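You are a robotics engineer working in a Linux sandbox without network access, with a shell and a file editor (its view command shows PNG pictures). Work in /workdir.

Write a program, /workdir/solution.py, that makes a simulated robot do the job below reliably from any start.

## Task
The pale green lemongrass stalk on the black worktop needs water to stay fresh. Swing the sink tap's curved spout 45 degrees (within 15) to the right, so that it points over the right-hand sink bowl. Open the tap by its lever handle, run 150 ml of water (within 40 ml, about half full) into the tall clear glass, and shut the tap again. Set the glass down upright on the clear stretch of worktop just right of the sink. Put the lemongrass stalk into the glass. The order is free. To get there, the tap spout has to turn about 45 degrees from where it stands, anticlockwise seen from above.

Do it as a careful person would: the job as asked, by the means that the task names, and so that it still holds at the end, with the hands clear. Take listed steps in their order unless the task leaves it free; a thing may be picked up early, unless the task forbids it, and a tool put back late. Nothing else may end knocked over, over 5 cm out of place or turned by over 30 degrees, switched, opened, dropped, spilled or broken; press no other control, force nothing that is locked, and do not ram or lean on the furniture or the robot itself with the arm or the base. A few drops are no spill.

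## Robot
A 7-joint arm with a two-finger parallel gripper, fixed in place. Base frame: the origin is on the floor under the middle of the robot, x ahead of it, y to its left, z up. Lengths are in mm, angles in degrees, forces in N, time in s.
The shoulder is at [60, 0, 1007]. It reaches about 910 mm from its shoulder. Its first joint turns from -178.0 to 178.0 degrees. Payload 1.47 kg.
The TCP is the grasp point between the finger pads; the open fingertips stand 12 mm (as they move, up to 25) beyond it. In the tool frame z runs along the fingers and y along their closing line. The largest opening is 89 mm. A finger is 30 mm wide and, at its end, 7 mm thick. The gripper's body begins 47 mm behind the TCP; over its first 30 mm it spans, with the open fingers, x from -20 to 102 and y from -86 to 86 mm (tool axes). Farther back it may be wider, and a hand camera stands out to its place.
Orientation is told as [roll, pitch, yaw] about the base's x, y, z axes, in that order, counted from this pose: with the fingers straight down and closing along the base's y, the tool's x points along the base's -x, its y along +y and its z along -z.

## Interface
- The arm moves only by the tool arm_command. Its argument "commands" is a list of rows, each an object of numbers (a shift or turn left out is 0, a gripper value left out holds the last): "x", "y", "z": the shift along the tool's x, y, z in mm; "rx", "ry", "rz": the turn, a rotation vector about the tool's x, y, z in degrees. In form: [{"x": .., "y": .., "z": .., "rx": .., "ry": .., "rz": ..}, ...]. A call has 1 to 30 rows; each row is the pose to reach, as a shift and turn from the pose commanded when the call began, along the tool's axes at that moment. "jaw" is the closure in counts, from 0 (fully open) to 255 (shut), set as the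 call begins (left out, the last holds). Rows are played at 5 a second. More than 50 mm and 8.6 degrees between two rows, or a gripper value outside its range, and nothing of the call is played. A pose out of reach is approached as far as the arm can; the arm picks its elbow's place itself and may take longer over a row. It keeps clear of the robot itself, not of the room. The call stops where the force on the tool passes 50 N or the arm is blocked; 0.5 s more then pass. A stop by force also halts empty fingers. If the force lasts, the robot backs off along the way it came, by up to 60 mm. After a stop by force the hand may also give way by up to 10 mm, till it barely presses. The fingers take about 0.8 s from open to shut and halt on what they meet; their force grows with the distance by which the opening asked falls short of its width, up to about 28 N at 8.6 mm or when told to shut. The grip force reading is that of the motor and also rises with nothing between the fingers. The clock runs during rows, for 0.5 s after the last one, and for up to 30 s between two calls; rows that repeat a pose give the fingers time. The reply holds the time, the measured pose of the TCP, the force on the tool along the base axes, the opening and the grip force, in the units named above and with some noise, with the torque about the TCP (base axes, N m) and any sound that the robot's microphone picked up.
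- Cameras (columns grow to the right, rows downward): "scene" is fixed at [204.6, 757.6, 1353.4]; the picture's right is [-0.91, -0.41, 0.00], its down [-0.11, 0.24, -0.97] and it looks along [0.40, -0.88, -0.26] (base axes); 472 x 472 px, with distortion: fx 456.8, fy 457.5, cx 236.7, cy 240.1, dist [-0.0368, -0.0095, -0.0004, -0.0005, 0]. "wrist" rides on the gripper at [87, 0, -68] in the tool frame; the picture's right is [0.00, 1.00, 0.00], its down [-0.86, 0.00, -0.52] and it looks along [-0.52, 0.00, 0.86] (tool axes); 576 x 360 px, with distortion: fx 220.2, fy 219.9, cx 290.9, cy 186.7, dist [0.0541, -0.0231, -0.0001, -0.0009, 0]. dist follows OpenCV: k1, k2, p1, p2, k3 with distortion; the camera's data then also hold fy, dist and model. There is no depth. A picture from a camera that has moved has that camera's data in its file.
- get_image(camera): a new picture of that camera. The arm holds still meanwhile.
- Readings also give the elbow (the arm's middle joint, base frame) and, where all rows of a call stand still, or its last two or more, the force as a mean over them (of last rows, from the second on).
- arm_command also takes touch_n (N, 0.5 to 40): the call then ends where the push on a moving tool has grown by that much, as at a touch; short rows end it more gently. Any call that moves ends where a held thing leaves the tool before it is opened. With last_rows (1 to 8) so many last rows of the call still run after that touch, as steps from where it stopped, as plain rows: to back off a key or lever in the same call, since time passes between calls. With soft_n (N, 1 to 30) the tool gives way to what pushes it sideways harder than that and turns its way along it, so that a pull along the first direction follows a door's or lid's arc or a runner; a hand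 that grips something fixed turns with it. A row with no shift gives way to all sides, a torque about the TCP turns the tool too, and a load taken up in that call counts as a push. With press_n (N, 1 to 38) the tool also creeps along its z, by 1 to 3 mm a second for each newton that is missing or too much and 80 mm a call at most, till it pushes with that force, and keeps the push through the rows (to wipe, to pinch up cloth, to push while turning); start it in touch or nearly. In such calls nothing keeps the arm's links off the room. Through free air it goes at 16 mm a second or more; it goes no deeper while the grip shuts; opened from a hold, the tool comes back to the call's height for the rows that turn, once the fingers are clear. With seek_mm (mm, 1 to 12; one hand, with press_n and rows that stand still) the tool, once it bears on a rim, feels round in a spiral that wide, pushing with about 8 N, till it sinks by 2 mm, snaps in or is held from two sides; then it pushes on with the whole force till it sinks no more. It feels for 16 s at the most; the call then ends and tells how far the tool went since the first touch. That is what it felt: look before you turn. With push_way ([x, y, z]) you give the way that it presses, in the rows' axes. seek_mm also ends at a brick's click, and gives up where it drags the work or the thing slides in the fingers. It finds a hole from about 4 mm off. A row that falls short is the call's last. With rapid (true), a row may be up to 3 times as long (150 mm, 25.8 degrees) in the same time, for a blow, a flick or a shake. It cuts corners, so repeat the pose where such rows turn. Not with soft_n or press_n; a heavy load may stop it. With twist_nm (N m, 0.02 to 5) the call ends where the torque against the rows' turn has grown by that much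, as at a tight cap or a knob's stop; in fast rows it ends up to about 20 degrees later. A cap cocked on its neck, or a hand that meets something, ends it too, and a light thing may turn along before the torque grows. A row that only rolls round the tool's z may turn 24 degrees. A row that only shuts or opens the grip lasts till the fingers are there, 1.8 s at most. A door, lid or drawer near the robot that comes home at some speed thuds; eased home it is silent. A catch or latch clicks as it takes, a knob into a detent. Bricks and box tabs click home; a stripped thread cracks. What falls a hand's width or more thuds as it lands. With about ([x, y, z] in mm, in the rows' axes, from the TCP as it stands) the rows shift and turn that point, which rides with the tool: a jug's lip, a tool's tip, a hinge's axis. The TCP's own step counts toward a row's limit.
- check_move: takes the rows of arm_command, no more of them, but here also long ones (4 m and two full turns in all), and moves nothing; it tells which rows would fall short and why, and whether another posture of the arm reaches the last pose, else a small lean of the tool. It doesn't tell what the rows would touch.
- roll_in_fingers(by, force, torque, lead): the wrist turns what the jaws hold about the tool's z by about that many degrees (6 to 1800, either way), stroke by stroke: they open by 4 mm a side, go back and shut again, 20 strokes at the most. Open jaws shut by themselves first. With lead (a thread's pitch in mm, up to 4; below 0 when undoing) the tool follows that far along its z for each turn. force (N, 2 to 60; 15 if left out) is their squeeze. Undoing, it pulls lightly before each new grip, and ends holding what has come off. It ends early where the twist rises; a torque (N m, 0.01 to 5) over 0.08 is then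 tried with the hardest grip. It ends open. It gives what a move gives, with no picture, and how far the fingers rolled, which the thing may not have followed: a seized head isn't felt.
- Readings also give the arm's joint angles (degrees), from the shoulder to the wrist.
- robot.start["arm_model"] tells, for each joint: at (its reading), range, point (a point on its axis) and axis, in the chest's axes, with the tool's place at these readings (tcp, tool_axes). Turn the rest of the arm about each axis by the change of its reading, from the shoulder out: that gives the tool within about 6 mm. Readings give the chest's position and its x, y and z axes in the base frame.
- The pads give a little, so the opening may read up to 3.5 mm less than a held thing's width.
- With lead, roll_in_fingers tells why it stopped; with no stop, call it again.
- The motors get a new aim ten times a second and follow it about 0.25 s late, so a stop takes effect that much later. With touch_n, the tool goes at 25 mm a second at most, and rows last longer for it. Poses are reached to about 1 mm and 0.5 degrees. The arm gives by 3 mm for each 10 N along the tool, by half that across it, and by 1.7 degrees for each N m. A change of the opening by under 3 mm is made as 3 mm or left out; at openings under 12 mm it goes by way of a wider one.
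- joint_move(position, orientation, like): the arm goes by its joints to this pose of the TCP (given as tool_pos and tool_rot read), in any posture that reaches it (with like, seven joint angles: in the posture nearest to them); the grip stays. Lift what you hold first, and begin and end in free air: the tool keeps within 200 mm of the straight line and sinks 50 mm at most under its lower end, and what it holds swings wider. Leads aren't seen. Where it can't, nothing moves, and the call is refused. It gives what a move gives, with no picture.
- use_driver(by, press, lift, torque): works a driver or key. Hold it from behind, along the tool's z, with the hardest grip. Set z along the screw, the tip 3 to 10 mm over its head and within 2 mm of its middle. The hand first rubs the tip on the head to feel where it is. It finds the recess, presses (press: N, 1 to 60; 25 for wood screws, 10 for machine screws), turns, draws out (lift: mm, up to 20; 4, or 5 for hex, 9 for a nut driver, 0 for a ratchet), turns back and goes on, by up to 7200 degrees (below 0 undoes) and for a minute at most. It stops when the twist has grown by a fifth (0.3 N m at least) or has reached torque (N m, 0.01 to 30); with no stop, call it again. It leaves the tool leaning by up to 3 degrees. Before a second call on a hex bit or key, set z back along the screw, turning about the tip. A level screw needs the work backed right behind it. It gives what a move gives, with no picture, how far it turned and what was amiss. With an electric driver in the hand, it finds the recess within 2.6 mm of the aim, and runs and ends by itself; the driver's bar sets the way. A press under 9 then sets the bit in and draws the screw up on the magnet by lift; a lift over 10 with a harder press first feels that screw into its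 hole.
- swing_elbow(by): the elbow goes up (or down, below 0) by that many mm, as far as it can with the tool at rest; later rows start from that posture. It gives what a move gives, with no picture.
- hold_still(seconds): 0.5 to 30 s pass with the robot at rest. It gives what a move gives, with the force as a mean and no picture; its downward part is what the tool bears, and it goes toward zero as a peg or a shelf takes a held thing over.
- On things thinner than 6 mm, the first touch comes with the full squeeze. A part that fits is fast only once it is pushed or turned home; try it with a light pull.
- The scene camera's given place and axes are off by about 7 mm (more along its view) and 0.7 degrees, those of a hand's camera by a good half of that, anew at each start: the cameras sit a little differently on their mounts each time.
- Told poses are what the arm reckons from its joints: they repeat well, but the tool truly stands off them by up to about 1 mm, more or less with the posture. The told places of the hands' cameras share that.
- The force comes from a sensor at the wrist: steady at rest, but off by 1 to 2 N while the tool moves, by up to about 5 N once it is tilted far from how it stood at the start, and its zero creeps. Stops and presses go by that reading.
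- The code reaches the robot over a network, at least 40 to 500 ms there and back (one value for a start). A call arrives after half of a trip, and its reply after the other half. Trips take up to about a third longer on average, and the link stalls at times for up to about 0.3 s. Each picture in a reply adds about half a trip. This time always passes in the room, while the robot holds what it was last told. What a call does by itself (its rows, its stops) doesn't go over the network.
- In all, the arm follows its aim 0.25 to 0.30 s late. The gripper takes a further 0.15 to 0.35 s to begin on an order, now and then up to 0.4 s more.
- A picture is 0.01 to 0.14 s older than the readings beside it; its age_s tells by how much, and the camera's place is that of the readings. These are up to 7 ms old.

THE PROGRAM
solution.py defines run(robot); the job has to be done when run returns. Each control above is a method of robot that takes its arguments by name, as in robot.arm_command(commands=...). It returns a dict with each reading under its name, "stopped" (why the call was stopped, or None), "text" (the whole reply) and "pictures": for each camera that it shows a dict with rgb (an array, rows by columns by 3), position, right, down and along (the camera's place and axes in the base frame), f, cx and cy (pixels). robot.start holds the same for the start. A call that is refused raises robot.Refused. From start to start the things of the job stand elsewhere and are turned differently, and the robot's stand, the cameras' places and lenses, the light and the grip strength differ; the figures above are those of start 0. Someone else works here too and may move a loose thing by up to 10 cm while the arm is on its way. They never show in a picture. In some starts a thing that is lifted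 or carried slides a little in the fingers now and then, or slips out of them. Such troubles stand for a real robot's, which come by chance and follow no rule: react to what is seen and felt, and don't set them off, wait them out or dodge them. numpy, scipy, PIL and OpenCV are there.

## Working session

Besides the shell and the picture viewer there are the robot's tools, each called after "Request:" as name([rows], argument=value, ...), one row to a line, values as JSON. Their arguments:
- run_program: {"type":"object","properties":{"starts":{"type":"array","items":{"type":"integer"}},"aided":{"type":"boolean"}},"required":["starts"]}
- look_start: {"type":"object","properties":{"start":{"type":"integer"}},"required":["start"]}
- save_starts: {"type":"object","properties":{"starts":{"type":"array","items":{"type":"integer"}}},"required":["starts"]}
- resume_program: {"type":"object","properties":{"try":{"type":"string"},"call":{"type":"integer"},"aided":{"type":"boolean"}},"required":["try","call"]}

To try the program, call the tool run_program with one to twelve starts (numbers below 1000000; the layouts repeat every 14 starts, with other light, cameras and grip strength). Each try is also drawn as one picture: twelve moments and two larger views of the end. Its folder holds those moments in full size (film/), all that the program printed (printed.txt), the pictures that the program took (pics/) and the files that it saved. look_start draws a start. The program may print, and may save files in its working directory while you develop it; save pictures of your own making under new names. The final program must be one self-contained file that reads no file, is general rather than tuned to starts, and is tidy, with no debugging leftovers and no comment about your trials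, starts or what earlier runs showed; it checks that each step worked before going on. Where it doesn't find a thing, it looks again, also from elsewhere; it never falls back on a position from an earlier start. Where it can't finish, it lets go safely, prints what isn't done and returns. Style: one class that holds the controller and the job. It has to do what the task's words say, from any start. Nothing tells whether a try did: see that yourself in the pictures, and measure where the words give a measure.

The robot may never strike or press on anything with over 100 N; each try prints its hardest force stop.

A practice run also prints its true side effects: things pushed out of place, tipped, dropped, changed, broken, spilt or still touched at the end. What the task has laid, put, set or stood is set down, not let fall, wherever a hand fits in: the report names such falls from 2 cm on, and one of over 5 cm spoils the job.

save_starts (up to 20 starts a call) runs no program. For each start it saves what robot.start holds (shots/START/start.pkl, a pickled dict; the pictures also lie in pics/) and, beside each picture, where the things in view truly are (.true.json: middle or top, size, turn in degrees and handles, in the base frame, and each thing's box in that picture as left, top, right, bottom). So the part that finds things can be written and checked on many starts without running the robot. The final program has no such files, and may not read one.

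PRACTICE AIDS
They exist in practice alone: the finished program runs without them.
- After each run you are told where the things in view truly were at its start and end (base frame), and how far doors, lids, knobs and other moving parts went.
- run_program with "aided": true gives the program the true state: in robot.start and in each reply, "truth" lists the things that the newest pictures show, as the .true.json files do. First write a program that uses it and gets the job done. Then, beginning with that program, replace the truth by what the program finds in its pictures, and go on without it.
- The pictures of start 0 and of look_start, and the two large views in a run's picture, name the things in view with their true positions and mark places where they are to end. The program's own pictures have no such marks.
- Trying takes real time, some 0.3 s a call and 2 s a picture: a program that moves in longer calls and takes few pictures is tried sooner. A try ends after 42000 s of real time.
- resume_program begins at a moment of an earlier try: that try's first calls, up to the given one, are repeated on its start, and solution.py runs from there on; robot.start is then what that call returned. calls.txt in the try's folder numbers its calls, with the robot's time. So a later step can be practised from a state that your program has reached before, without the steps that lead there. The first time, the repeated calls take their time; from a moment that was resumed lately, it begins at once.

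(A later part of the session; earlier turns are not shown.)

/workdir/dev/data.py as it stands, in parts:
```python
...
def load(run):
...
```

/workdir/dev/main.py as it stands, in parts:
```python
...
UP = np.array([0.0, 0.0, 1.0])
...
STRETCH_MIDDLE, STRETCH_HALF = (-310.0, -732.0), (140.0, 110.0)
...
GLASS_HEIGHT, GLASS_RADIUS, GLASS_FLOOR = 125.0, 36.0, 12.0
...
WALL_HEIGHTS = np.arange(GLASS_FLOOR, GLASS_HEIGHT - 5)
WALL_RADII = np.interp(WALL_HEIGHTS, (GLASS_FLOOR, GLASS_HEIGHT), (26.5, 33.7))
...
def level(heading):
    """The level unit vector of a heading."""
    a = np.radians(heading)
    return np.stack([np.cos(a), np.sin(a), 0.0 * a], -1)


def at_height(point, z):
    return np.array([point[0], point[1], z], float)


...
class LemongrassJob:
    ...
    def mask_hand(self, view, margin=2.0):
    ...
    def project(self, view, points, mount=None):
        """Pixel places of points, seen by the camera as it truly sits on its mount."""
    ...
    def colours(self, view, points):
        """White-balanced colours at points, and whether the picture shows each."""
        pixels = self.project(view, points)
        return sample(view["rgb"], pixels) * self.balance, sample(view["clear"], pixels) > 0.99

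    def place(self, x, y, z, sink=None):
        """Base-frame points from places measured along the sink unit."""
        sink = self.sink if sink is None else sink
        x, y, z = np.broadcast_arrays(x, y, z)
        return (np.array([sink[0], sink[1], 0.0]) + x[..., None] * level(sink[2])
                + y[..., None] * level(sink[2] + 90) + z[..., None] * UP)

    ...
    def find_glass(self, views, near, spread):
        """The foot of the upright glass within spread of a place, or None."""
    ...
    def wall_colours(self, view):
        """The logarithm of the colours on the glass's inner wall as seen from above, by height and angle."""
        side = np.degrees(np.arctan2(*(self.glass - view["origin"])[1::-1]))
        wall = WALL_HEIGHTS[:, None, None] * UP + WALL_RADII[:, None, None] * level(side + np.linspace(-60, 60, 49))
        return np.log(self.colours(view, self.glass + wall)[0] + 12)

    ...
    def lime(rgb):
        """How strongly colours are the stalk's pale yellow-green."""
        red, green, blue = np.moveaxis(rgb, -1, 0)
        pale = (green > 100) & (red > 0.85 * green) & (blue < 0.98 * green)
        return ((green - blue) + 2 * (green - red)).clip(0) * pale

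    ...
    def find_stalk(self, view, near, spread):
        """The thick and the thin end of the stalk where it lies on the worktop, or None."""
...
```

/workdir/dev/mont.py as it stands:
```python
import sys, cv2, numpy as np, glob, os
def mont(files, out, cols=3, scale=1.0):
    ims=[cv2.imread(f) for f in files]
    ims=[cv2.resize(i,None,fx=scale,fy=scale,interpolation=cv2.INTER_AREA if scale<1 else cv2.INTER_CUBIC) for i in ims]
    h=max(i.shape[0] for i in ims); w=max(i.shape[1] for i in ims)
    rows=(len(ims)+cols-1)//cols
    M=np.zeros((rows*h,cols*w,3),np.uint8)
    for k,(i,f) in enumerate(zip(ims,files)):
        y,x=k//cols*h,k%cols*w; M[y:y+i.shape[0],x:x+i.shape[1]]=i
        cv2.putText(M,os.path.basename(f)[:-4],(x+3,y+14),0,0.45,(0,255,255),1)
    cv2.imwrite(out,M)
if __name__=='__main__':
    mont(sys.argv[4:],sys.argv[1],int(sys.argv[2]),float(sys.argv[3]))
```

Request:
run_program(starts=[100,101,102,103,104,105,106,107,108,109,110,111])

```text
start 100: the program ran to its end; ended at 200 s after 104 calls; force stops 0; side effects: none; picture: runs/022_start100/film.png
truly, at the start (base frame, mm): tap spout middle [782.0, 212.0, 1142.0], turned to 0.0 degrees (shut 0.0, open 60.0); tall glass middle [598.0, -375.0, 933.0], turned 33.0 degrees; worktop beside the sink top [550.0, -520.0, 870.0], turned -90.0 degrees; lemongrass stalk middle [393.0, -469.0, 877.0], turned 66.0 degrees
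truly, at the end (base frame, mm): tap spout middle [809.0, 153.0, 1142.0], turned to 48.9 degrees (shut 0.0, open 60.0); tall glass middle [551.0, -519.0, 933.0], turned 20.0 degrees; worktop beside the sink top [550.0, -520.0, 870.0], turned -90.0 degrees; lemongrass stalk middle [565.0, -534.0, 987.0], turned -47.0 degrees; soap dispenser pump middle [803.0, -451.0, 1028.0], slid to -0.0 (shut 0.0, open 13.0); red colander middle [550.0, -830.0, 943.0], turned -90.0 degrees; soap dispenser middle [800.0, -460.0, 938.0], turned -110.0 degrees; pink basin middle [550.0, -830.0, 926.0], turned -90.0 degrees; utensil holder middle [830.0, -760.0, 970.0], turned -90.0 degrees; round board middle [935.0, -520.0, 1004.0], turned -90.0 degrees
truly, parts that move: tap spout turns from 0 (shut) to 60 (open) degrees: 0 at the start, -0.1 to 48.9 on the way, 48.9 at the end; soap dispenser pump slides from 0 (shut) to 13 (open) mm: -0 at the start, -0 to -0 on the way, -0 at the end; tap lever turns from 0 (shut) to 40 (open) degrees: 0 at the start, 0 to 15 on the way, 0 at the end
Done, with about 167 ml in the glass.

start 101: the program ran to its end; ended at 215 s after 100 calls; force stops 0; side effects: none; picture: runs/022_start101/film.png
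truly, at the start (base frame, mm): tap spout middle [732.0, 212.0, 1142.0], turned to 0.0 degrees (shut 0.0, open 60.0); tall glass middle [650.0, -381.0, 933.0], turned 54.0 degrees; worktop beside the sink top [500.0, -520.0, 870.0], turned -90.0 degrees; lemongrass stalk middle [447.0, -543.0, 877.0], turned 107.0 degrees
truly, at the end (base frame, mm): tap spout middle [759.0, 153.0, 1142.0], turned to 48.9 degrees (shut 0.0, open 60.0); tall glass middle [563.0, -519.0, 933.0], turned 42.0 degrees; worktop beside the sink top [500.0, -520.0, 870.0], turned -90.0 degrees; lemongrass stalk middle [578.0, -535.0, 987.0], turned -48.0 degrees; soap dispenser pump middle [753.0, -451.0, 1028.0], slid to -0.0 (shut 0.0, open 13.0); red colander middle [500.0, -830.0, 943.0], turned -90.0 degrees; pink basin middle [500.0, -830.0, 926.0], turned -90.0 degrees; soap dispenser middle [750.0, -460.0, 938.0], turned -110.0 degrees; utensil holder middle [780.0, -760.0, 970.0], turned -90.0 degrees; round board middle [885.0, -520.0, 1004.0], turned -90.0 degrees
truly, parts that move: tap spout turns from 0 (shut) to 60 (open) degrees: 0 at the start, -0.1 to 48.9 on the way, 48.9 at the end; soap dispenser pump slides from 0 (shut) to 13 (open) mm: -0 at the start, -0 to -0 on the way, -0 at the end; tap lever turns from 0 (shut) to 40 (open) degrees: 0 at the start, 0 to 15.1 on the way, 0.3 at the end
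Done, with about 170 ml in the glass.

start 102: the program ran to its end; ended at 201 s after 99 calls; force stops 0; side effects: none; picture: runs/022_start102/film.png
truly, at the start (base frame, mm): tap spout middle [732.0, 312.0, 1142.0], turned to 0.0 degrees (shut 0.0, open 60.0); tall glass middle [620.0, -521.0, 933.0], turned 12.0 degrees; lemongrass stalk middle [359.0, -321.0, 877.0], turned -128.0 degrees
truly, at the end (base frame, mm): tap spout middle [759.0, 253.0, 1142.0], turned to 49.1 degrees (shut 0.0, open 60.0); tall glass middle [500.0, -420.0, 933.0], turned 26.0 degrees; lemongrass stalk middle [515.0, -435.0, 987.0], turned -44.0 degrees; soap dispenser pump middle [753.0, -351.0, 1028.0], slid to -0.0 (shut 0.0, open 13.0); red colander middle [500.0, -730.0, 943.0], turned -90.0 degrees; pink basin middle [500.0, -730.0, 926.0], turned -90.0 degrees; soap dispenser middle [750.0, -360.0, 938.0], turned -110.0 degrees; utensil holder middle [780.0, -660.0, 970.0], turned -90.0 degrees; round board middle [885.0, -420.0, 1004.0], turned -90.0 degrees
truly, parts that move: tap spout turns from 0 (shut) to 60 (open) degrees: 0 at the start, -0.3 to 49.1 on the way, 49.1 at the end; soap dispenser pump slides from 0 (shut) to 13 (open) mm: -0 at the start, -0 to -0 on the way, -0 at the end; tap lever turns from 0 (shut) to 40 (open) degrees: 0 at the start, 0 to 15.6 on the way, 0.2 at the end
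Done, with about 167 ml in the glass.

start 103: the program ran to its end; ended at 266 s after 141 calls; force stops 0; side effects: none; picture: runs/022_start103/film.png
truly, at the start (base frame, mm): tap spout middle [732.0, 212.0, 1142.0], turned to 0.0 degrees (shut 0.0, open 60.0); tall glass middle [352.0, -625.0, 933.0], turned 19.0 degrees; worktop beside the sink top [500.0, -520.0, 870.0], turned -90.0 degrees; lemongrass stalk middle [518.0, -537.0, 877.0], turned -169.0 degrees
truly, at the end (base frame, mm): tap spout middle [759.0, 153.0, 1142.0], turned to 49.0 degrees (shut 0.0, open 60.0); tall glass middle [566.0, -595.0, 933.0], turned 34.0 degrees; worktop beside the sink top [500.0, -520.0, 870.0], turned -90.0 degrees; lemongrass stalk middle [578.0, -614.0, 987.0], turned -56.0 degrees; soap dispenser pump middle [753.0, -451.0, 1028.0], slid to -0.0 (shut 0.0, open 13.0); red colander middle [500.0, -830.0, 943.0], turned -90.0 degrees; pink basin middle [500.0, -830.0, 926.0], turned -90.0 degrees; soap dispenser middle [750.0, -460.0, 938.0], turned -110.0 degrees; utensil holder middle [780.0, -760.0, 970.0], turned -90.0 degrees; round board middle [885.0, -520.0, 1004.0], turned -90.0 degrees
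truly, parts that move: tap spout turns from 0 (shut) to 60 (open) degrees: 0 at the start, 0 to 49.1 on the way, 49 at the end; soap dispenser pump slides from 0 (shut) to 13 (open) mm: -0 at the start, -0 to -0 on the way, -0 at the end; tap lever turns from 0 (shut) to 40 (open) degrees: 0 at the start, 0 to 15 on the way, 0.1 at the end
place_stalk: the lemongrass is not between the fingers
place_stalk: a pose was out of reach
Done, with about 164 ml in the glass.

start 104: the program ran to its end; ended at 199 s after 99 calls; force stops 0; side effects: none; picture: runs/022_start104/film.png
truly, at the start (base frame, mm): tap spout middle [732.0, 312.0, 1142.0], turned to 0.0 degrees (shut 0.0, open 60.0); tall glass middle [651.0, -507.0, 933.0], turned 40.0 degrees; worktop beside the sink top [500.0, -420.0, 870.0], turned -90.0 degrees; lemongrass stalk middle [440.0, -446.0, 877.0], turned 155.0 degrees
truly, at the end (base frame, mm): tap spout middle [760.0, 253.0, 1142.0], turned to 49.5 degrees (shut 0.0, open 60.0); tall glass middle [532.0, -394.0, 933.0], turned 15.0 degrees; worktop beside the sink top [500.0, -420.0, 870.0], turned -90.0 degrees; lemongrass stalk middle [550.0, -405.0, 987.0], turned -36.0 degrees; soap dispenser pump middle [753.0, -351.0, 1028.0], slid to -0.0 (shut 0.0, open 13.0); red colander middle [500.0, -730.0, 943.0], turned -90.0 degrees; pink basin middle [500.0, -730.0, 926.0], turned -90.0 degrees; soap dispenser middle [750.0, -360.0, 938.0], turned -110.0 degrees; utensil holder middle [780.0, -660.0, 970.0], turned -90.0 degrees; round board middle [885.0, -420.0, 1004.0], turned -90.0 degrees
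truly, parts that move: tap spout turns from 0 (shut) to 60 (open) degrees: 0 at the start, -0.2 to 49.5 on the way, 49.5 at the end; soap dispenser pump slides from 0 (shut) to 13 (open) mm: -0 at the start, -0 to -0 on the way, -0 at the end; tap lever turns from 0 (shut) to 40 (open) degrees: 0 at the start, 0 to 15.8 on the way, 0 at the end
Done, with about 175 ml in the glass.

start 105: the program ran to its end; ended at 219 s after 102 calls; force stops 0; side effects: none; picture: runs/022_start105/film.png
truly, at the start (base frame, mm): tap spout middle [782.0, 262.0, 1142.0], turned to 0.0 degrees (shut 0.0, open 60.0); tall glass middle [619.0, -337.0, 933.0], turned 129.0 degrees; worktop beside the sink top [550.0, -470.0, 870.0], turned -90.0 degrees; lemongrass stalk middle [413.0, -445.0, 877.0], turned 8.0 degrees
truly, at the end (base frame, mm): tap spout middle [809.0, 203.0, 1142.0], turned to 48.9 degrees (shut 0.0, open 60.0); tall glass middle [550.0, -519.0, 933.0], turned 111.0 degrees; worktop beside the sink top [550.0, -470.0, 870.0], turned -90.0 degrees; lemongrass stalk middle [563.0, -535.0, 987.0], turned -46.0 degrees; soap dispenser pump middle [803.0, -401.0, 1028.0], slid to -0.0 (shut 0.0, open 13.0); red colander middle [550.0, -780.0, 943.0], turned -90.0 degrees; pink basin middle [550.0, -780.0, 926.0], turned -90.0 degrees; soap dispenser middle [800.0, -410.0, 938.0], turned -110.0 degrees; utensil holder middle [830.0, -710.0, 970.0], turned -90.0 degrees; round board middle [935.0, -470.0, 1004.0], turned -90.0 degrees
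truly, parts that move: tap spout turns from 0 (shut) to 60 (open) degrees: 0 at the start, -0.4 to 48.9 on the way, 48.9 at the end; soap dispenser pump slides from 0 (shut) to 13 (open) mm: -0 at the start, -0 to -0 on the way, -0 at the end; tap lever turns from 0 (shut) to 40 (open) degrees: 0 at the start, 0 to 15.6 on the way, 0 at the end
Done, with about 141 ml in the glass.

start 106: the program ran to its end; ended at 214 s after 99 calls; force stops 0; side effects: none; picture: runs/022_start106/film.png
truly, at the start (base frame, mm): tap spout middle [682.0, 262.0, 1142.0], turned to 0.0 degrees (shut 0.0, open 60.0); tall glass middle [450.0, -417.0, 933.0], turned -153.0 degrees; worktop beside the sink top [450.0, -470.0, 870.0], turned -90.0 degrees; lemongrass stalk middle [441.0, -588.0, 877.0], turned -175.0 degrees
truly, at the end (base frame, mm): tap spout middle [709.0, 203.0, 1142.0], turned to 49.1 degrees (shut 0.0, open 60.0); tall glass middle [486.0, -420.0, 933.0], turned -157.0 degrees; worktop beside the sink top [450.0, -470.0, 870.0], turned -90.0 degrees; lemongrass stalk middle [501.0, -435.0, 987.0], turned 135.0 degrees; red colander middle [450.0, -780.0, 943.0], turned -90.0 degrees; pink basin middle [450.0, -780.0, 926.0], turned -90.0 degrees
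truly, parts that move: tap spout turns from 0 (shut) to 60 (open) degrees: 0 at the start, -0.3 to 49.2 on the way, 49.1 at the end; tap lever turns from 0 (shut) to 40 (open) degrees: 0 at the start, 0 to 15.4 on the way, 0.2 at the end; soap dispenser pump slides from 0 (shut) to 13 (open) mm: -0 at the start, -0 to -0 on the way, -0 at the end
Done, with about 164 ml in the glass.

start 107: the program ran to its end; ended at 207 s after 98 calls; force stops 0; side effects: none; picture: runs/022_start107/film.png
truly, at the start (base frame, mm): tap spout middle [732.0, 212.0, 1142.0], turned to 0.0 degrees (shut 0.0, open 60.0); tall glass middle [471.0, -415.0, 933.0], turned -75.0 degrees; worktop beside the sink top [500.0, -520.0, 870.0], turned -90.0 degrees; lemongrass stalk middle [327.0, -580.0, 877.0], turned -97.0 degrees
truly, at the end (base frame, mm): tap spout middle [759.0, 154.0, 1142.0], turned to 48.6 degrees (shut 0.0, open 60.0); tall glass middle [501.0, -518.0, 933.0], turned -78.0 degrees; worktop beside the sink top [500.0, -520.0, 870.0], turned -90.0 degrees; lemongrass stalk middle [516.0, -532.0, 987.0], turned -49.0 degrees; soap dispenser pump middle [753.0, -451.0, 1028.0], slid to -0.0 (shut 0.0, open 13.0); red colander middle [500.0, -830.0, 943.0], turned -90.0 degrees; pink basin middle [500.0, -830.0, 926.0], turned -90.0 degrees; soap dispenser middle [750.0, -460.0, 938.0], turned -110.0 degrees; utensil holder middle [780.0, -760.0, 970.0], turned -90.0 degrees; round board middle [885.0, -520.0, 1004.0], turned -90.0 degrees
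truly, parts that move: tap spout turns from 0 (shut) to 60 (open) degrees: 0 at the start, -0.1 to 48.6 on the way, 48.6 at the end; soap dispenser pump slides from 0 (shut) to 13 (open) mm: -0 at the start, -0 to -0 on the way, -0 at the end; tap lever turns from 0 (shut) to 40 (open) degrees: 0 at the start, 0 to 14.4 on the way, 0 at the end; basin cupboard right door turns from 0 (shut) to 100 (open) degrees: 0 at the start, 0 to 0 on the way, 0 at the end
Done, with about 141 ml in the glass.

start 108: the program ran to its end; ended at 205 s after 98 calls; force stops 0; side effects: none; picture: runs/022_start108/film.png
truly, at the start (base frame, mm): tap spout middle [732.0, 212.0, 1142.0], turned to 0.0 degrees (shut 0.0, open 60.0); tall glass middle [536.0, -426.0, 933.0], turned -138.0 degrees; worktop beside the sink top [500.0, -520.0, 870.0], turned -90.0 degrees; lemongrass stalk middle [363.0, -639.0, 877.0], turned 172.0 degrees
truly, at the end (base frame, mm): tap spout middle [759.0, 153.0, 1142.0], turned to 48.9 degrees (shut 0.0, open 60.0); tall glass middle [500.0, -522.0, 933.0], turned -150.0 degrees; worktop beside the sink top [500.0, -520.0, 870.0], turned -90.0 degrees; lemongrass stalk middle [511.0, -541.0, 987.0], turned -60.0 degrees; soap dispenser pump middle [753.0, -451.0, 1028.0], slid to -0.0 (shut 0.0, open 13.0); red colander middle [500.0, -830.0, 943.0], turned -90.0 degrees; pink basin middle [500.0, -830.0, 926.0], turned -90.0 degrees; soap dispenser middle [750.0, -460.0, 938.0], turned -110.0 degrees; utensil holder middle [780.0, -760.0, 970.0], turned -90.0 degrees; round board middle [885.0, -520.0, 1004.0], turned -90.0 degrees
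truly, parts that move: tap spout turns from 0 (shut) to 60 (open) degrees: 0 at the start, 0 to 49.1 on the way, 48.9 at the end; soap dispenser pump slides from 0 (shut) to 13 (open) mm: -0 at the start, -0 to -0 on the way, -0 at the end; tap lever turns from 0 (shut) to 40 (open) degrees: 0 at the start, 0 to 14.6 on the way, 0 at the end; basin cupboard right door turns from 0 (shut) to 100 (open) degrees: 0 at the start, 0 to 0 on the way, 0 at the end
Done, with about 167 ml in the glass.

start 109: the program ran to its end; ended at 268 s after 125 calls; force stops 0; side effects: none; picture: runs/022_start109/film.png
truly, at the start (base frame, mm): tap spout middle [732.0, 212.0, 1142.0], turned to 0.0 degrees (shut 0.0, open 60.0); tall glass middle [662.0, -395.0, 933.0], turned -1.0 degrees; worktop beside the sink top [500.0, -520.0, 870.0], turned -90.0 degrees; lemongrass stalk middle [425.0, -576.0, 877.0], turned 10.0 degrees
truly, at the end (base frame, mm): tap spout middle [759.0, 153.0, 1142.0], turned to 48.7 degrees (shut 0.0, open 60.0); tall glass middle [531.0, -422.0, 933.0], turned -15.0 degrees; worktop beside the sink top [500.0, -520.0, 870.0], turned -90.0 degrees; lemongrass stalk middle [546.0, -435.0, 987.0], turned -45.0 degrees; soap dispenser pump middle [753.0, -451.0, 1028.0], slid to -0.0 (shut 0.0, open 13.0); red colander middle [500.0, -830.0, 943.0], turned -90.0 degrees; pink basin middle [500.0, -830.0, 926.0], turned -90.0 degrees; soap dispenser middle [750.0, -460.0, 938.0], turned -110.0 degrees; utensil holder middle [780.0, -760.0, 970.0], turned -90.0 degrees; round board middle [885.0, -520.0, 1004.0], turned -90.0 degrees
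truly, parts that move: tap spout turns from 0 (shut) to 60 (open) degrees: 0 at the start, -0.4 to 48.8 on the way, 48.7 at the end; soap dispenser pump slides from 0 (shut) to 13 (open) mm: -0 at the start, -0 to -0 on the way, -0 at the end; tap lever turns from 0 (shut) to 40 (open) degrees: 0 at the start, 0 to 14.8 on the way, 0.1 at the end
Done, with about 159 ml in the glass.

start 110: the program ran to its end; ended at 205 s after 99 calls; force stops 0; side effects: none; picture: runs/022_start110/film.png
truly, at the start (base frame, mm): tap spout middle [682.0, 212.0, 1142.0], turned to 0.0 degrees (shut 0.0, open 60.0); tall glass middle [594.0, -554.0, 933.0], turned -7.0 degrees; worktop beside the sink top [450.0, -520.0, 870.0], turned -90.0 degrees; lemongrass stalk middle [402.0, -574.0, 877.0], turned 31.0 degrees
truly, at the end (base frame, mm): tap spout middle [709.0, 153.0, 1142.0], turned to 48.6 degrees (shut 0.0, open 60.0); tall glass middle [547.0, -594.0, 933.0], turned -27.0 degrees; worktop beside the sink top [450.0, -520.0, 870.0], turned -90.0 degrees; lemongrass stalk middle [560.0, -610.0, 987.0], turned -50.0 degrees; soap dispenser pump middle [703.0, -451.0, 1028.0], slid to -0.0 (shut 0.0, open 13.0); red colander middle [450.0, -830.0, 943.0], turned -90.0 degrees; pink basin middle [450.0, -830.0, 926.0], turned -90.0 degrees; soap dispenser middle [700.0, -460.0, 938.0], turned -110.0 degrees; utensil holder middle [730.0, -760.0, 970.0], turned -90.0 degrees; round board middle [835.0, -520.0, 1004.0], turned -90.0 degrees
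truly, parts that move: tap spout turns from 0 (shut) to 60 (open) degrees: 0 at the start, -0.4 to 48.6 on the way, 48.6 at the end; tap lever turns from 0 (shut) to 40 (open) degrees: 0 at the start, 0 to 15.4 on the way, 0.4 at the end; soap dispenser pump slides from 0 (shut) to 13 (open) mm: -0 at the start, -0 to -0 on the way, -0 at the end
Done, with about 175 ml in the glass.

start 111: the program ran to its end; ended at 230 s after 102 calls; force stops 0; side effects: none; picture: runs/022_start111/film.png
truly, at the start (base frame, mm): tap spout middle [732.0, 262.0, 1142.0], turned to 0.0 degrees (shut 0.0, open 60.0); tall glass middle [566.0, -563.0, 933.0], turned 79.0 degrees; worktop beside the sink top [500.0, -470.0, 870.0], turned -90.0 degrees; lemongrass stalk middle [478.0, -353.0, 878.0], turned -56.0 degrees
truly, at the end (base frame, mm): tap spout middle [759.0, 203.0, 1142.0], turned to 49.4 degrees (shut 0.0, open 60.0); tall glass middle [468.0, -520.0, 933.0], turned 105.0 degrees; worktop beside the sink top [500.0, -470.0, 870.0], turned -90.0 degrees; lemongrass stalk middle [481.0, -535.0, 987.0], turned 127.0 degrees; soap dispenser pump middle [753.0, -401.0, 1028.0], slid to -0.0 (shut 0.0, open 13.0); red colander middle [500.0, -780.0, 943.0], turned -90.0 degrees; pink basin middle [500.0, -780.0, 926.0], turned -90.0 degrees; soap dispenser middle [750.0, -410.0, 938.0], turned -110.0 degrees; utensil holder middle [780.0, -710.0, 970.0], turned -90.0 degrees; round board middle [885.0, -470.0, 1004.0], turned -90.0 degrees
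truly, parts that move: tap spout turns from 0 (shut) to 60 (open) degrees: 0 at the start, 0 to 49.4 on the way, 49.4 at the end; soap dispenser pump slides from 0 (shut) to 13 (open) mm: -0 at the start, -0 to -0 on the way, -0 at the end; tap lever turns from 0 (shut) to 40 (open) degrees: 0 at the start, 0 to 15 on the way, 0 at the end
Done, with about 178 ml in the glass.
```

View /workdir/runs/022_start103/film.png

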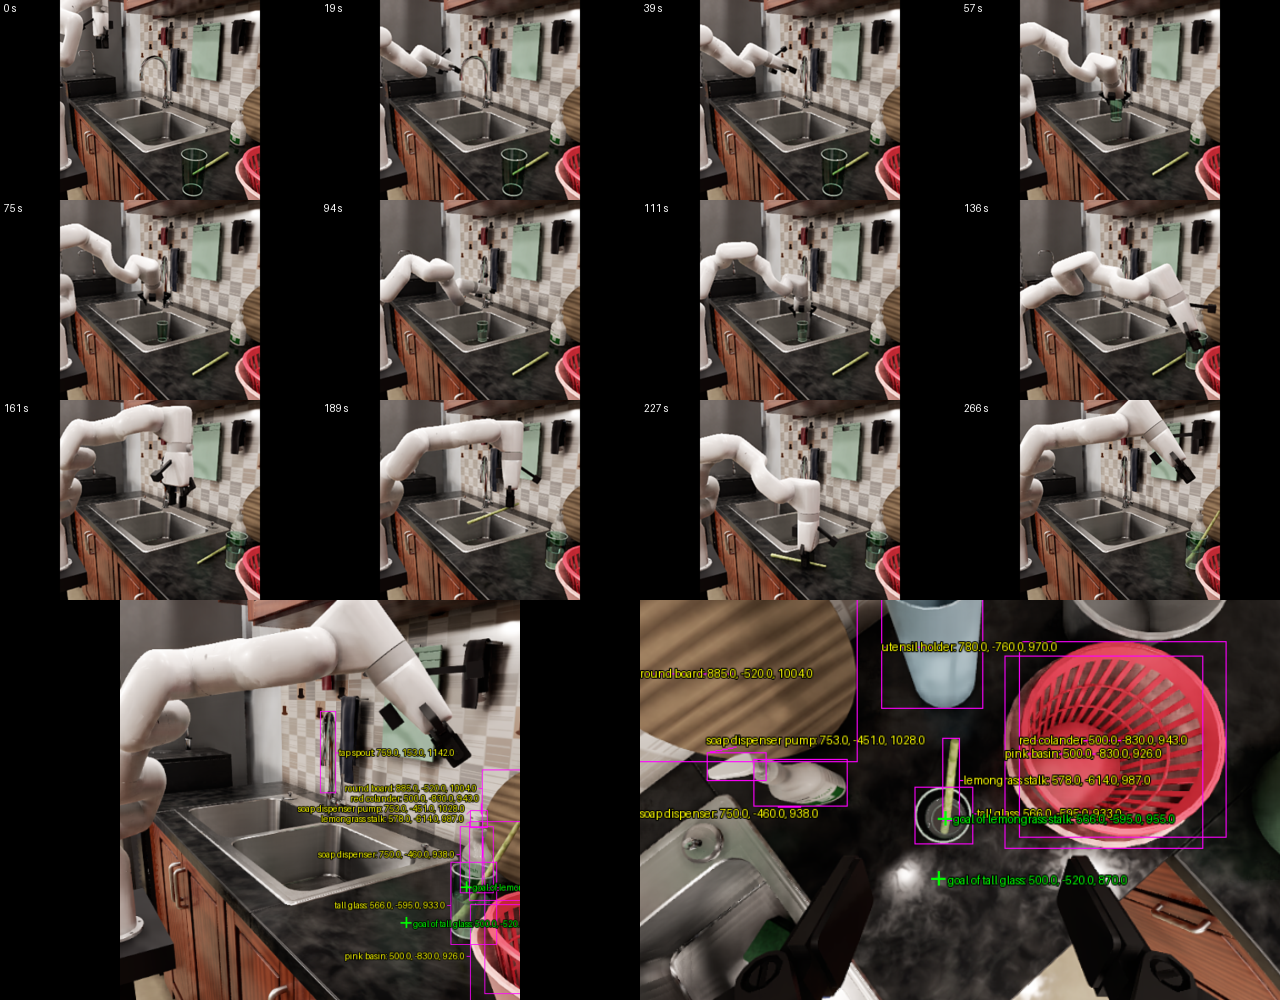

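```bash
cd /workdir && ls runs/022_start103/pics | grep png | tr '\n' ' '; echo; sed -n '78,141p' runs/022_start103/calls.txt | cut -c1-200
```

```text
000_scene.png 000_wrist.png 002_wrist.png 006_wrist.png 008_wrist.png 011_wrist.png 013_wrist.png 029_wrist.png 032_wrist.png 047_wrist.png 072_wrist.png 075_wrist.png 077_wrist.png 086_wrist.png 091_wrist.png 096_wrist.png 109_wrist.png 113_wrist.png 127_wrist.png 141_wrist.png 144_wrist.png 157_wrist.png 161_wrist.png 171_wrist.png 173_wrist.png 
78 153.0 s arm_command
79 154.9 s arm_command
80 156.9 s arm_command
81 159.5 s arm_command
82 161.2 s arm_command
83 162.0 s joint_move
84 163.9 s arm_command
85 164.0 s get_image
86 166.1 s arm_command
87 167.1 s joint_move
88 168.9 s arm_command
89 169.0 s get_image
90 170.6 s arm_command
91 174.7 s arm_command
92 175.9 s arm_command
93 177.1 s arm_command
94 179.6 s arm_command
95 180.9 s arm_command
96 182.7 s arm_command
97 184.5 s arm_command
98 189.1 s arm_command
99 191.4 s arm_command
100 191.6 s get_image
101 193.0 s joint_move
102 194.5 s arm_command
103 195.8 s arm_command
104 198.4 s arm_command
105 200.8 s arm_command
106 206.4 s arm_command
107 208.3 s arm_command
108 210.9 s arm_command
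109 212.3 s arm_command
110 214.2 s joint_move
111 216.2 s arm_command
112 216.3 s get_image
113 218.7 s joint_move
114 220.4 s arm_command
115 220.5 s get_image
116 222.4 s arm_command
117 226.5 s arm_command
118 227.7 s arm_command
119 228.8 s arm_command
120 230.6 s arm_command
121 232.2 s arm_command
122 233.9 s arm_command
123 235.3 s arm_command
124 236.7 s arm_command
125 238.9 s arm_command
126 238.9 s get_image
127 240.2 s joint_move
128 242.5 s arm_command
129 243.7 s arm_command
130 243.7 s get_image
131 249.1 s arm_command
132 253.5 s arm_command
133 255.4 s arm_command
134 257.0 s arm_command
135 258.6 s arm_command
136 260.8 s arm_command
137 262.2 s joint_move
138 264.0 s arm_command
139 264.1 s get_image
140 266.1 s joint_move
141 266.1 s get_image
```

```bash
cd /workdir && cat > dev/t6.py <<'EOF'
exec(open('/workdir/dev/data.py').read())
import sys
np.set_printoptions(precision=0,suppress=True,linewidth=170)
run=sys.argv[1]; job,V=load(run)
for v in V[6:]:
    h=np.degrees(np.arctan2(*(v['origin']-v['tcp']+68*v['tool'][:,2])[1::-1])); t=np.degrees(np.arccos(min(1,-v['tool'][2,2])))
    e=job.find_stalk(v,job.place(*STRETCH_MIDDLE,870.),400) if v['tcp'][2]>900 and v['tcp'][1]<-200 else None
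    print(v['name'],v['tcp'],'h%.0f t%.0f'%(h,t),None if e is None else (e.mean(0)[:2],round(np.degrees(np.arctan2(*(e[1]-e[0])[1::-1])))))
EOF
for r in 103 109 106 111; do echo == $r; python3 dev/t6.py runs/022_start$r; done; python3 dev/mont.py tmp/m.png 3 0.75 runs/022_start103/pics/{091,096,109,113,127,144}_wrist.png
```

```text
== 103
029 [ 353. -626. 1044.] h-65 t40 (array([ 520., -537.]), -168)
032 [ 353. -624. 1019.] h-65 t40 (array([ 520., -537.]), -168)
047 [684.  58. 875.] h52 t40 None
072 [685.  57. 875.] h52 t30 None
075 [685.  56. 875.] h52 t30 None
077 [684.  56. 849.] h52 t30 None
086 [ 569. -595. 1009.] h-50 t30 None
091 [ 568. -594. 1045.] h-50 t30 None
096 [ 436. -543.  987.] h-169 t0 (array([ 522., -537.]), -169)
109 [ 437. -543.  989.] h-169 t0 (array([ 585., -488.]), -168)
113 [ 500. -507.  992.] h-168 t25 (array([ 585., -488.]), -168)
127 [ 562. -481. 1181.] h-44 t40 None
141 [ 484. -388. 1199.] h-30 t38 (array([ 360., -418.]), -55)
144 [ 385. -452.  987.] h-55 t0 (array([ 358., -416.]), -55)
157 [ 458. -572. 1156.] h-55 t40 (array([ 379., -451.]), 120)
161 [ 580. -608. 1175.] h-51 t76 (array([ 584., -607.]), -56)
171 [ 484. -388. 1200.] h-30 t38 None
173 [ 509. -582. 1200.] h-40 t38 None
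== 109
029 [ 663. -396. 1045.] h-33 t50 None
032 [ 662. -396. 1020.] h-33 t50 None
046 [681.  58. 875.] h52 t50 None
072 [680.  57. 875.] h52 t30 None
075 [679.  55. 876.] h52 t30 None
087 [680.  55. 849.] h52 t30 None
105 [680.  55. 875.] h52 t30 None
107 [680.  55. 875.] h52 t30 None
109 [680.  54. 850.] h52 t30 None
118 [ 531. -421. 1009.] h-41 t30 (array([ 424., -576.]), 10)
123 [ 532. -421. 1045.] h-41 t30 (array([ 425., -576.]), 10)
128 [ 435. -545.  987.] h10 t0 (array([ 425., -576.]), 10)
140 [ 417. -414. 1148.] h-49 t40 None
145 [ 542. -432. 1163.] h-41 t76 None
154 [ 478. -389. 1200.] h-30 t38 None
156 [ 504. -583. 1200.] h-40 t38 None
== 106
029 [ 447. -415. 1045.] h-47 t30 (array([ 441., -587.]), -175)
031 [ 449. -417. 1020.] h-47 t30 (array([ 441., -587.]), -175)
045 [631. 107. 875.] h52 t30 None
070 [631. 108. 875.] h52 t30 None
073 [631. 108. 876.] h52 t30 None
075 [633. 107. 850.] h52 t30 None
084 [ 482. -418. 1010.] h-45 t30 (array([ 441., -587.]), -175)
089 [ 482. -418. 1045.] h-45 t30 (array([ 441., -587.]), -175)
094 [ 468. -512.  992.] h5 t0 (array([ 438., -589.]), -175)
108 [ 372. -404. 1184.] h-53 t40 None
112 [ 505. -438. 1211.] h-46 t76 None
123 [ 429. -336. 1199.] h-31 t38 (array([ 538., -493.]), 127)
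125 [ 460. -536. 1200.] h-40 t38 None
128 [ 290. -506. 1200.] h-75 t38 (array([ 641., -400.]), -178)
== 111
029 [ 566. -565. 1046.] h-63 t30 None
031 [ 566. -564. 1020.] h-63 t30 None
046 [682. 107. 875.] h52 t30 None
071 [681. 107. 876.] h52 t30 None
074 [681. 107. 876.] h52 t30 None
076 [681. 105. 850.] h52 t30 None
085 [ 468. -521. 1010.] h-52 t30 None
089 [ 467. -522. 1046.] h-52 t30 (array([ 399., -387.]), -77)
094 [ 501. -388.  987.] h-57 t0 (array([ 403., -405.]), -76)
099 [ 393. -363.  987.] h103 t0 (array([ 405., -414.]), -77)
112 [ 467. -406. 1157.] h-45 t40 None
117 [ 476. -535. 1176.] h-53 t76 None
128 [ 481. -339. 1200.] h-30 t38 None
130 [ 510. -540. 1200.] h-40 t38 None
```

```bash
cd /workdir && cat > dev/t7.py <<'EOF'
exec(open('/workdir/dev/data.py').read())
import sys
np.set_printoptions(precision=0,suppress=True,linewidth=170)
def score(job,view):
    sides = level(np.arange(0.0, 360.0, 4.0))[:, None]; shares = np.linspace(0.6, 1.6, 30)[:, None]; best=0
    for start in (-20.0, -10.0, 0.0):
        foot, rim = start * sides + GLASS_FLOOR * UP, 27.0 * sides + GLASS_HEIGHT * UP
        rgb, shown = job.colours(view, job.glass + foot + shares * (rim - foot))
        best = max(best, ((job.lime(rgb) > 12) & shown).mean(1).max())
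    return best
ims=[]
for run in sorted(glob.glob('runs/022_start*')):
    job,V=load(run); last=[v for v in V[-3:] if v['tcp'][2]>1190 and np.degrees(np.arccos(-v['tool'][2,2]))<45]
    job.glass=job.find_glass(last,job.place(*STRETCH_MIDDLE,870.),200); o=[]
    for v in last:
        e=job.find_stalk(v,job.place(*STRETCH_MIDDLE,870.),400); o.append((v['name'],round(score(job,v),2),None if e is None else e.mean(0)[:2]))
        p=job.project(v,job.glass+130*UP).astype(int); im=np.pad(v['rgb'],((90,90),(90,90),(0,0)))[p[1]:p[1]+180,p[0]+20:p[0]+160].astype(np.uint8)[...,::-1].copy()
        cv2.putText(im,run[-3:]+' %.2f'%score(job,v),(2,12),0,.45,(0,255,255)); ims.append(im)
    print(run[-3:],job.glass,o)
ims+=[ims[0]*0]*(-len(ims)%9)
cv2.imwrite('tmp/m.png',np.vstack([np.hstack(ims[k:k+9]) for k in range(0,len(ims),9)]))
EOF
python3 dev/t7.py
```

```text
100 [ 551. -519.  870.] [('128', np.float64(1.0), None), ('130', np.float64(1.0), None)]
101 [ 564. -519.  870.] [('126', np.float64(1.0), None), ('128', np.float64(1.0), None)]
102 [ 501. -421.  870.] [('124', np.float64(1.0), None), ('126', np.float64(1.0), None)]
103 [ 569. -594.  870.] [('171', np.float64(1.0), None), ('173', np.float64(1.0), None)]
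104 [ 531. -393.  870.] [('124', np.float64(1.0), array([ 591., -465.])), ('126', np.float64(1.0), None)]
105 [ 549. -519.  870.] [('129', np.float64(1.0), None), ('131', np.float64(1.0), None)]
106 [ 487. -418.  870.] [('123', np.float64(1.0), array([ 538., -493.])), ('125', np.float64(0.47), None), ('128', np.float64(1.0), array([ 641., -400.]))]
107 [ 501. -518.  870.] [('124', np.float64(1.0), array([ 535., -605.])), ('126', np.float64(1.0), None)]
108 [ 499. -523.  870.] [('122', np.float64(1.0), None), ('124', np.float64(1.0), None)]
109 [ 531. -422.  870.] [('154', np.float64(1.0), None), ('156', np.float64(0.73), None)]
110 [ 547. -593.  870.] [('123', np.float64(1.0), None), ('125', np.float64(1.0), None)]
111 [ 468. -520.  870.] [('128', np.float64(1.0), None), ('130', np.float64(1.0), None)]
```

View /workdir/tmp/m.png

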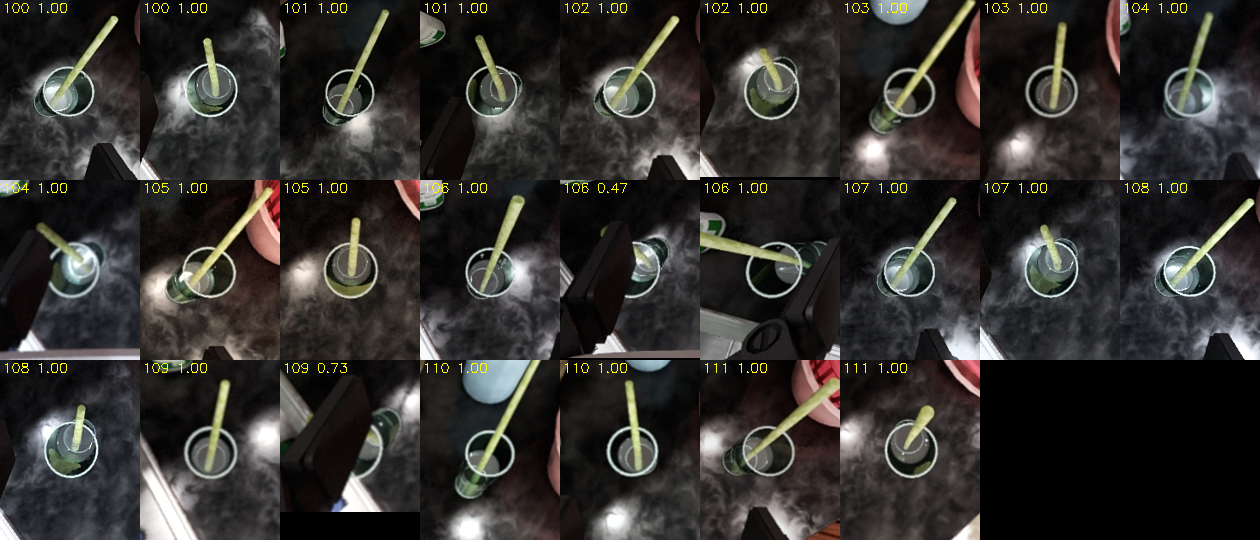

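```bash
cd /workdir && cat > dev/t8.py <<'EOF'
exec(open('/workdir/dev/data.py').read())
import sys
np.set_printoptions(precision=1,suppress=True,linewidth=170)
ims=[]
for run in sorted(glob.glob(f'runs/{sys.argv[1]}_start*')):
    job,V=load(run); tilt=lambda v:np.degrees(np.arccos(min(1,-v['tool'][2,2])))
    ks=[k for k,v in enumerate(V) if k>6 and 1030<v['tcp'][2]<1060 and 25<tilt(v)<55 and k>max(j for j,u in enumerate(V) if u['tcp'][2]<880)]
    v=V[ks[0]]; job.glass=job.find_glass([v],at_height(v['tcp'],870),60)
    c=job.wall_colours(v); raw=np.exp(c)-12; c+=2*(c-c.mean(-1,keepdims=True))
    st=np.median(np.linalg.norm(ndimage.gaussian_filter(c,(2,2,0),order=(1,0,0)),axis=-1),axis=1); k=24+st[24:-8].argmax()
    ml=np.pi*(WALL_RADII[:k]**2).sum()/1000
    p=job.project(v,job.glass+70*UP).astype(int); im=cv2.resize(np.pad(v['rgb'],((90,90),(90,90),(0,0)))[p[1]+20:p[1]+160,p[0]+25:p[0]+155].astype(np.uint8)[...,::-1].copy(),None,fx=1.6,fy=1.6)
    side=np.degrees(np.arctan2(*(job.glass-v['origin'])[1::-1])); vol=np.pi*np.cumsum(WALL_RADII**2)/1000
    for m in (110,190):
        j=np.searchsorted(vol,m); q=(job.project(v,job.glass+WALL_HEIGHTS[j]*UP+WALL_RADII[j]*level(side+np.array([-25,0,25.])))-p+[65,70])*1.6
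        for x in q: cv2.circle(im,tuple(int(round(a)) for a in x),1,(0,0,255),-1)
    cv2.putText(im,run.split('start')[1]+' %.0f ml'%ml,(2,14),0,.5,(0,255,255)); ims.append(im)
    ins=[u for u in V if tilt(u)>50 and u['tcp'][2]>1100]
    g=None
    if ins:
        u=ins[-1]; u['opening']=13.; job.mask_hand(u); g=job.find_glass([u],job.glass,130)
    print(run,round(ml),'insertion view',ins and ins[-1]['name'],None if g is None else g-job.glass)
ims+=[ims[0]*0]*(-len(ims)%6)
cv2.imwrite('tmp/m.png',np.vstack([np.hstack(ims[k:k+6]) for k in range(0,len(ims),6)]))
EOF
python3 dev/t8.py 022
```

```text
runs/022_start100 149 insertion view 117 None
runs/022_start101 152 insertion view 114 None
runs/022_start102 149 insertion view 113 None
runs/022_start103 146 insertion view 161 None
runs/022_start104 158 insertion view 113 None
runs/022_start105 141 insertion view 118 None
runs/022_start106 143 insertion view 112 None
runs/022_start107 141 insertion view 113 None
runs/022_start108 149 insertion view 111 None
runs/022_start109 155 insertion view 145 None
runs/022_start110 164 insertion view 112 None
runs/022_start111 158 insertion view 117 None
```

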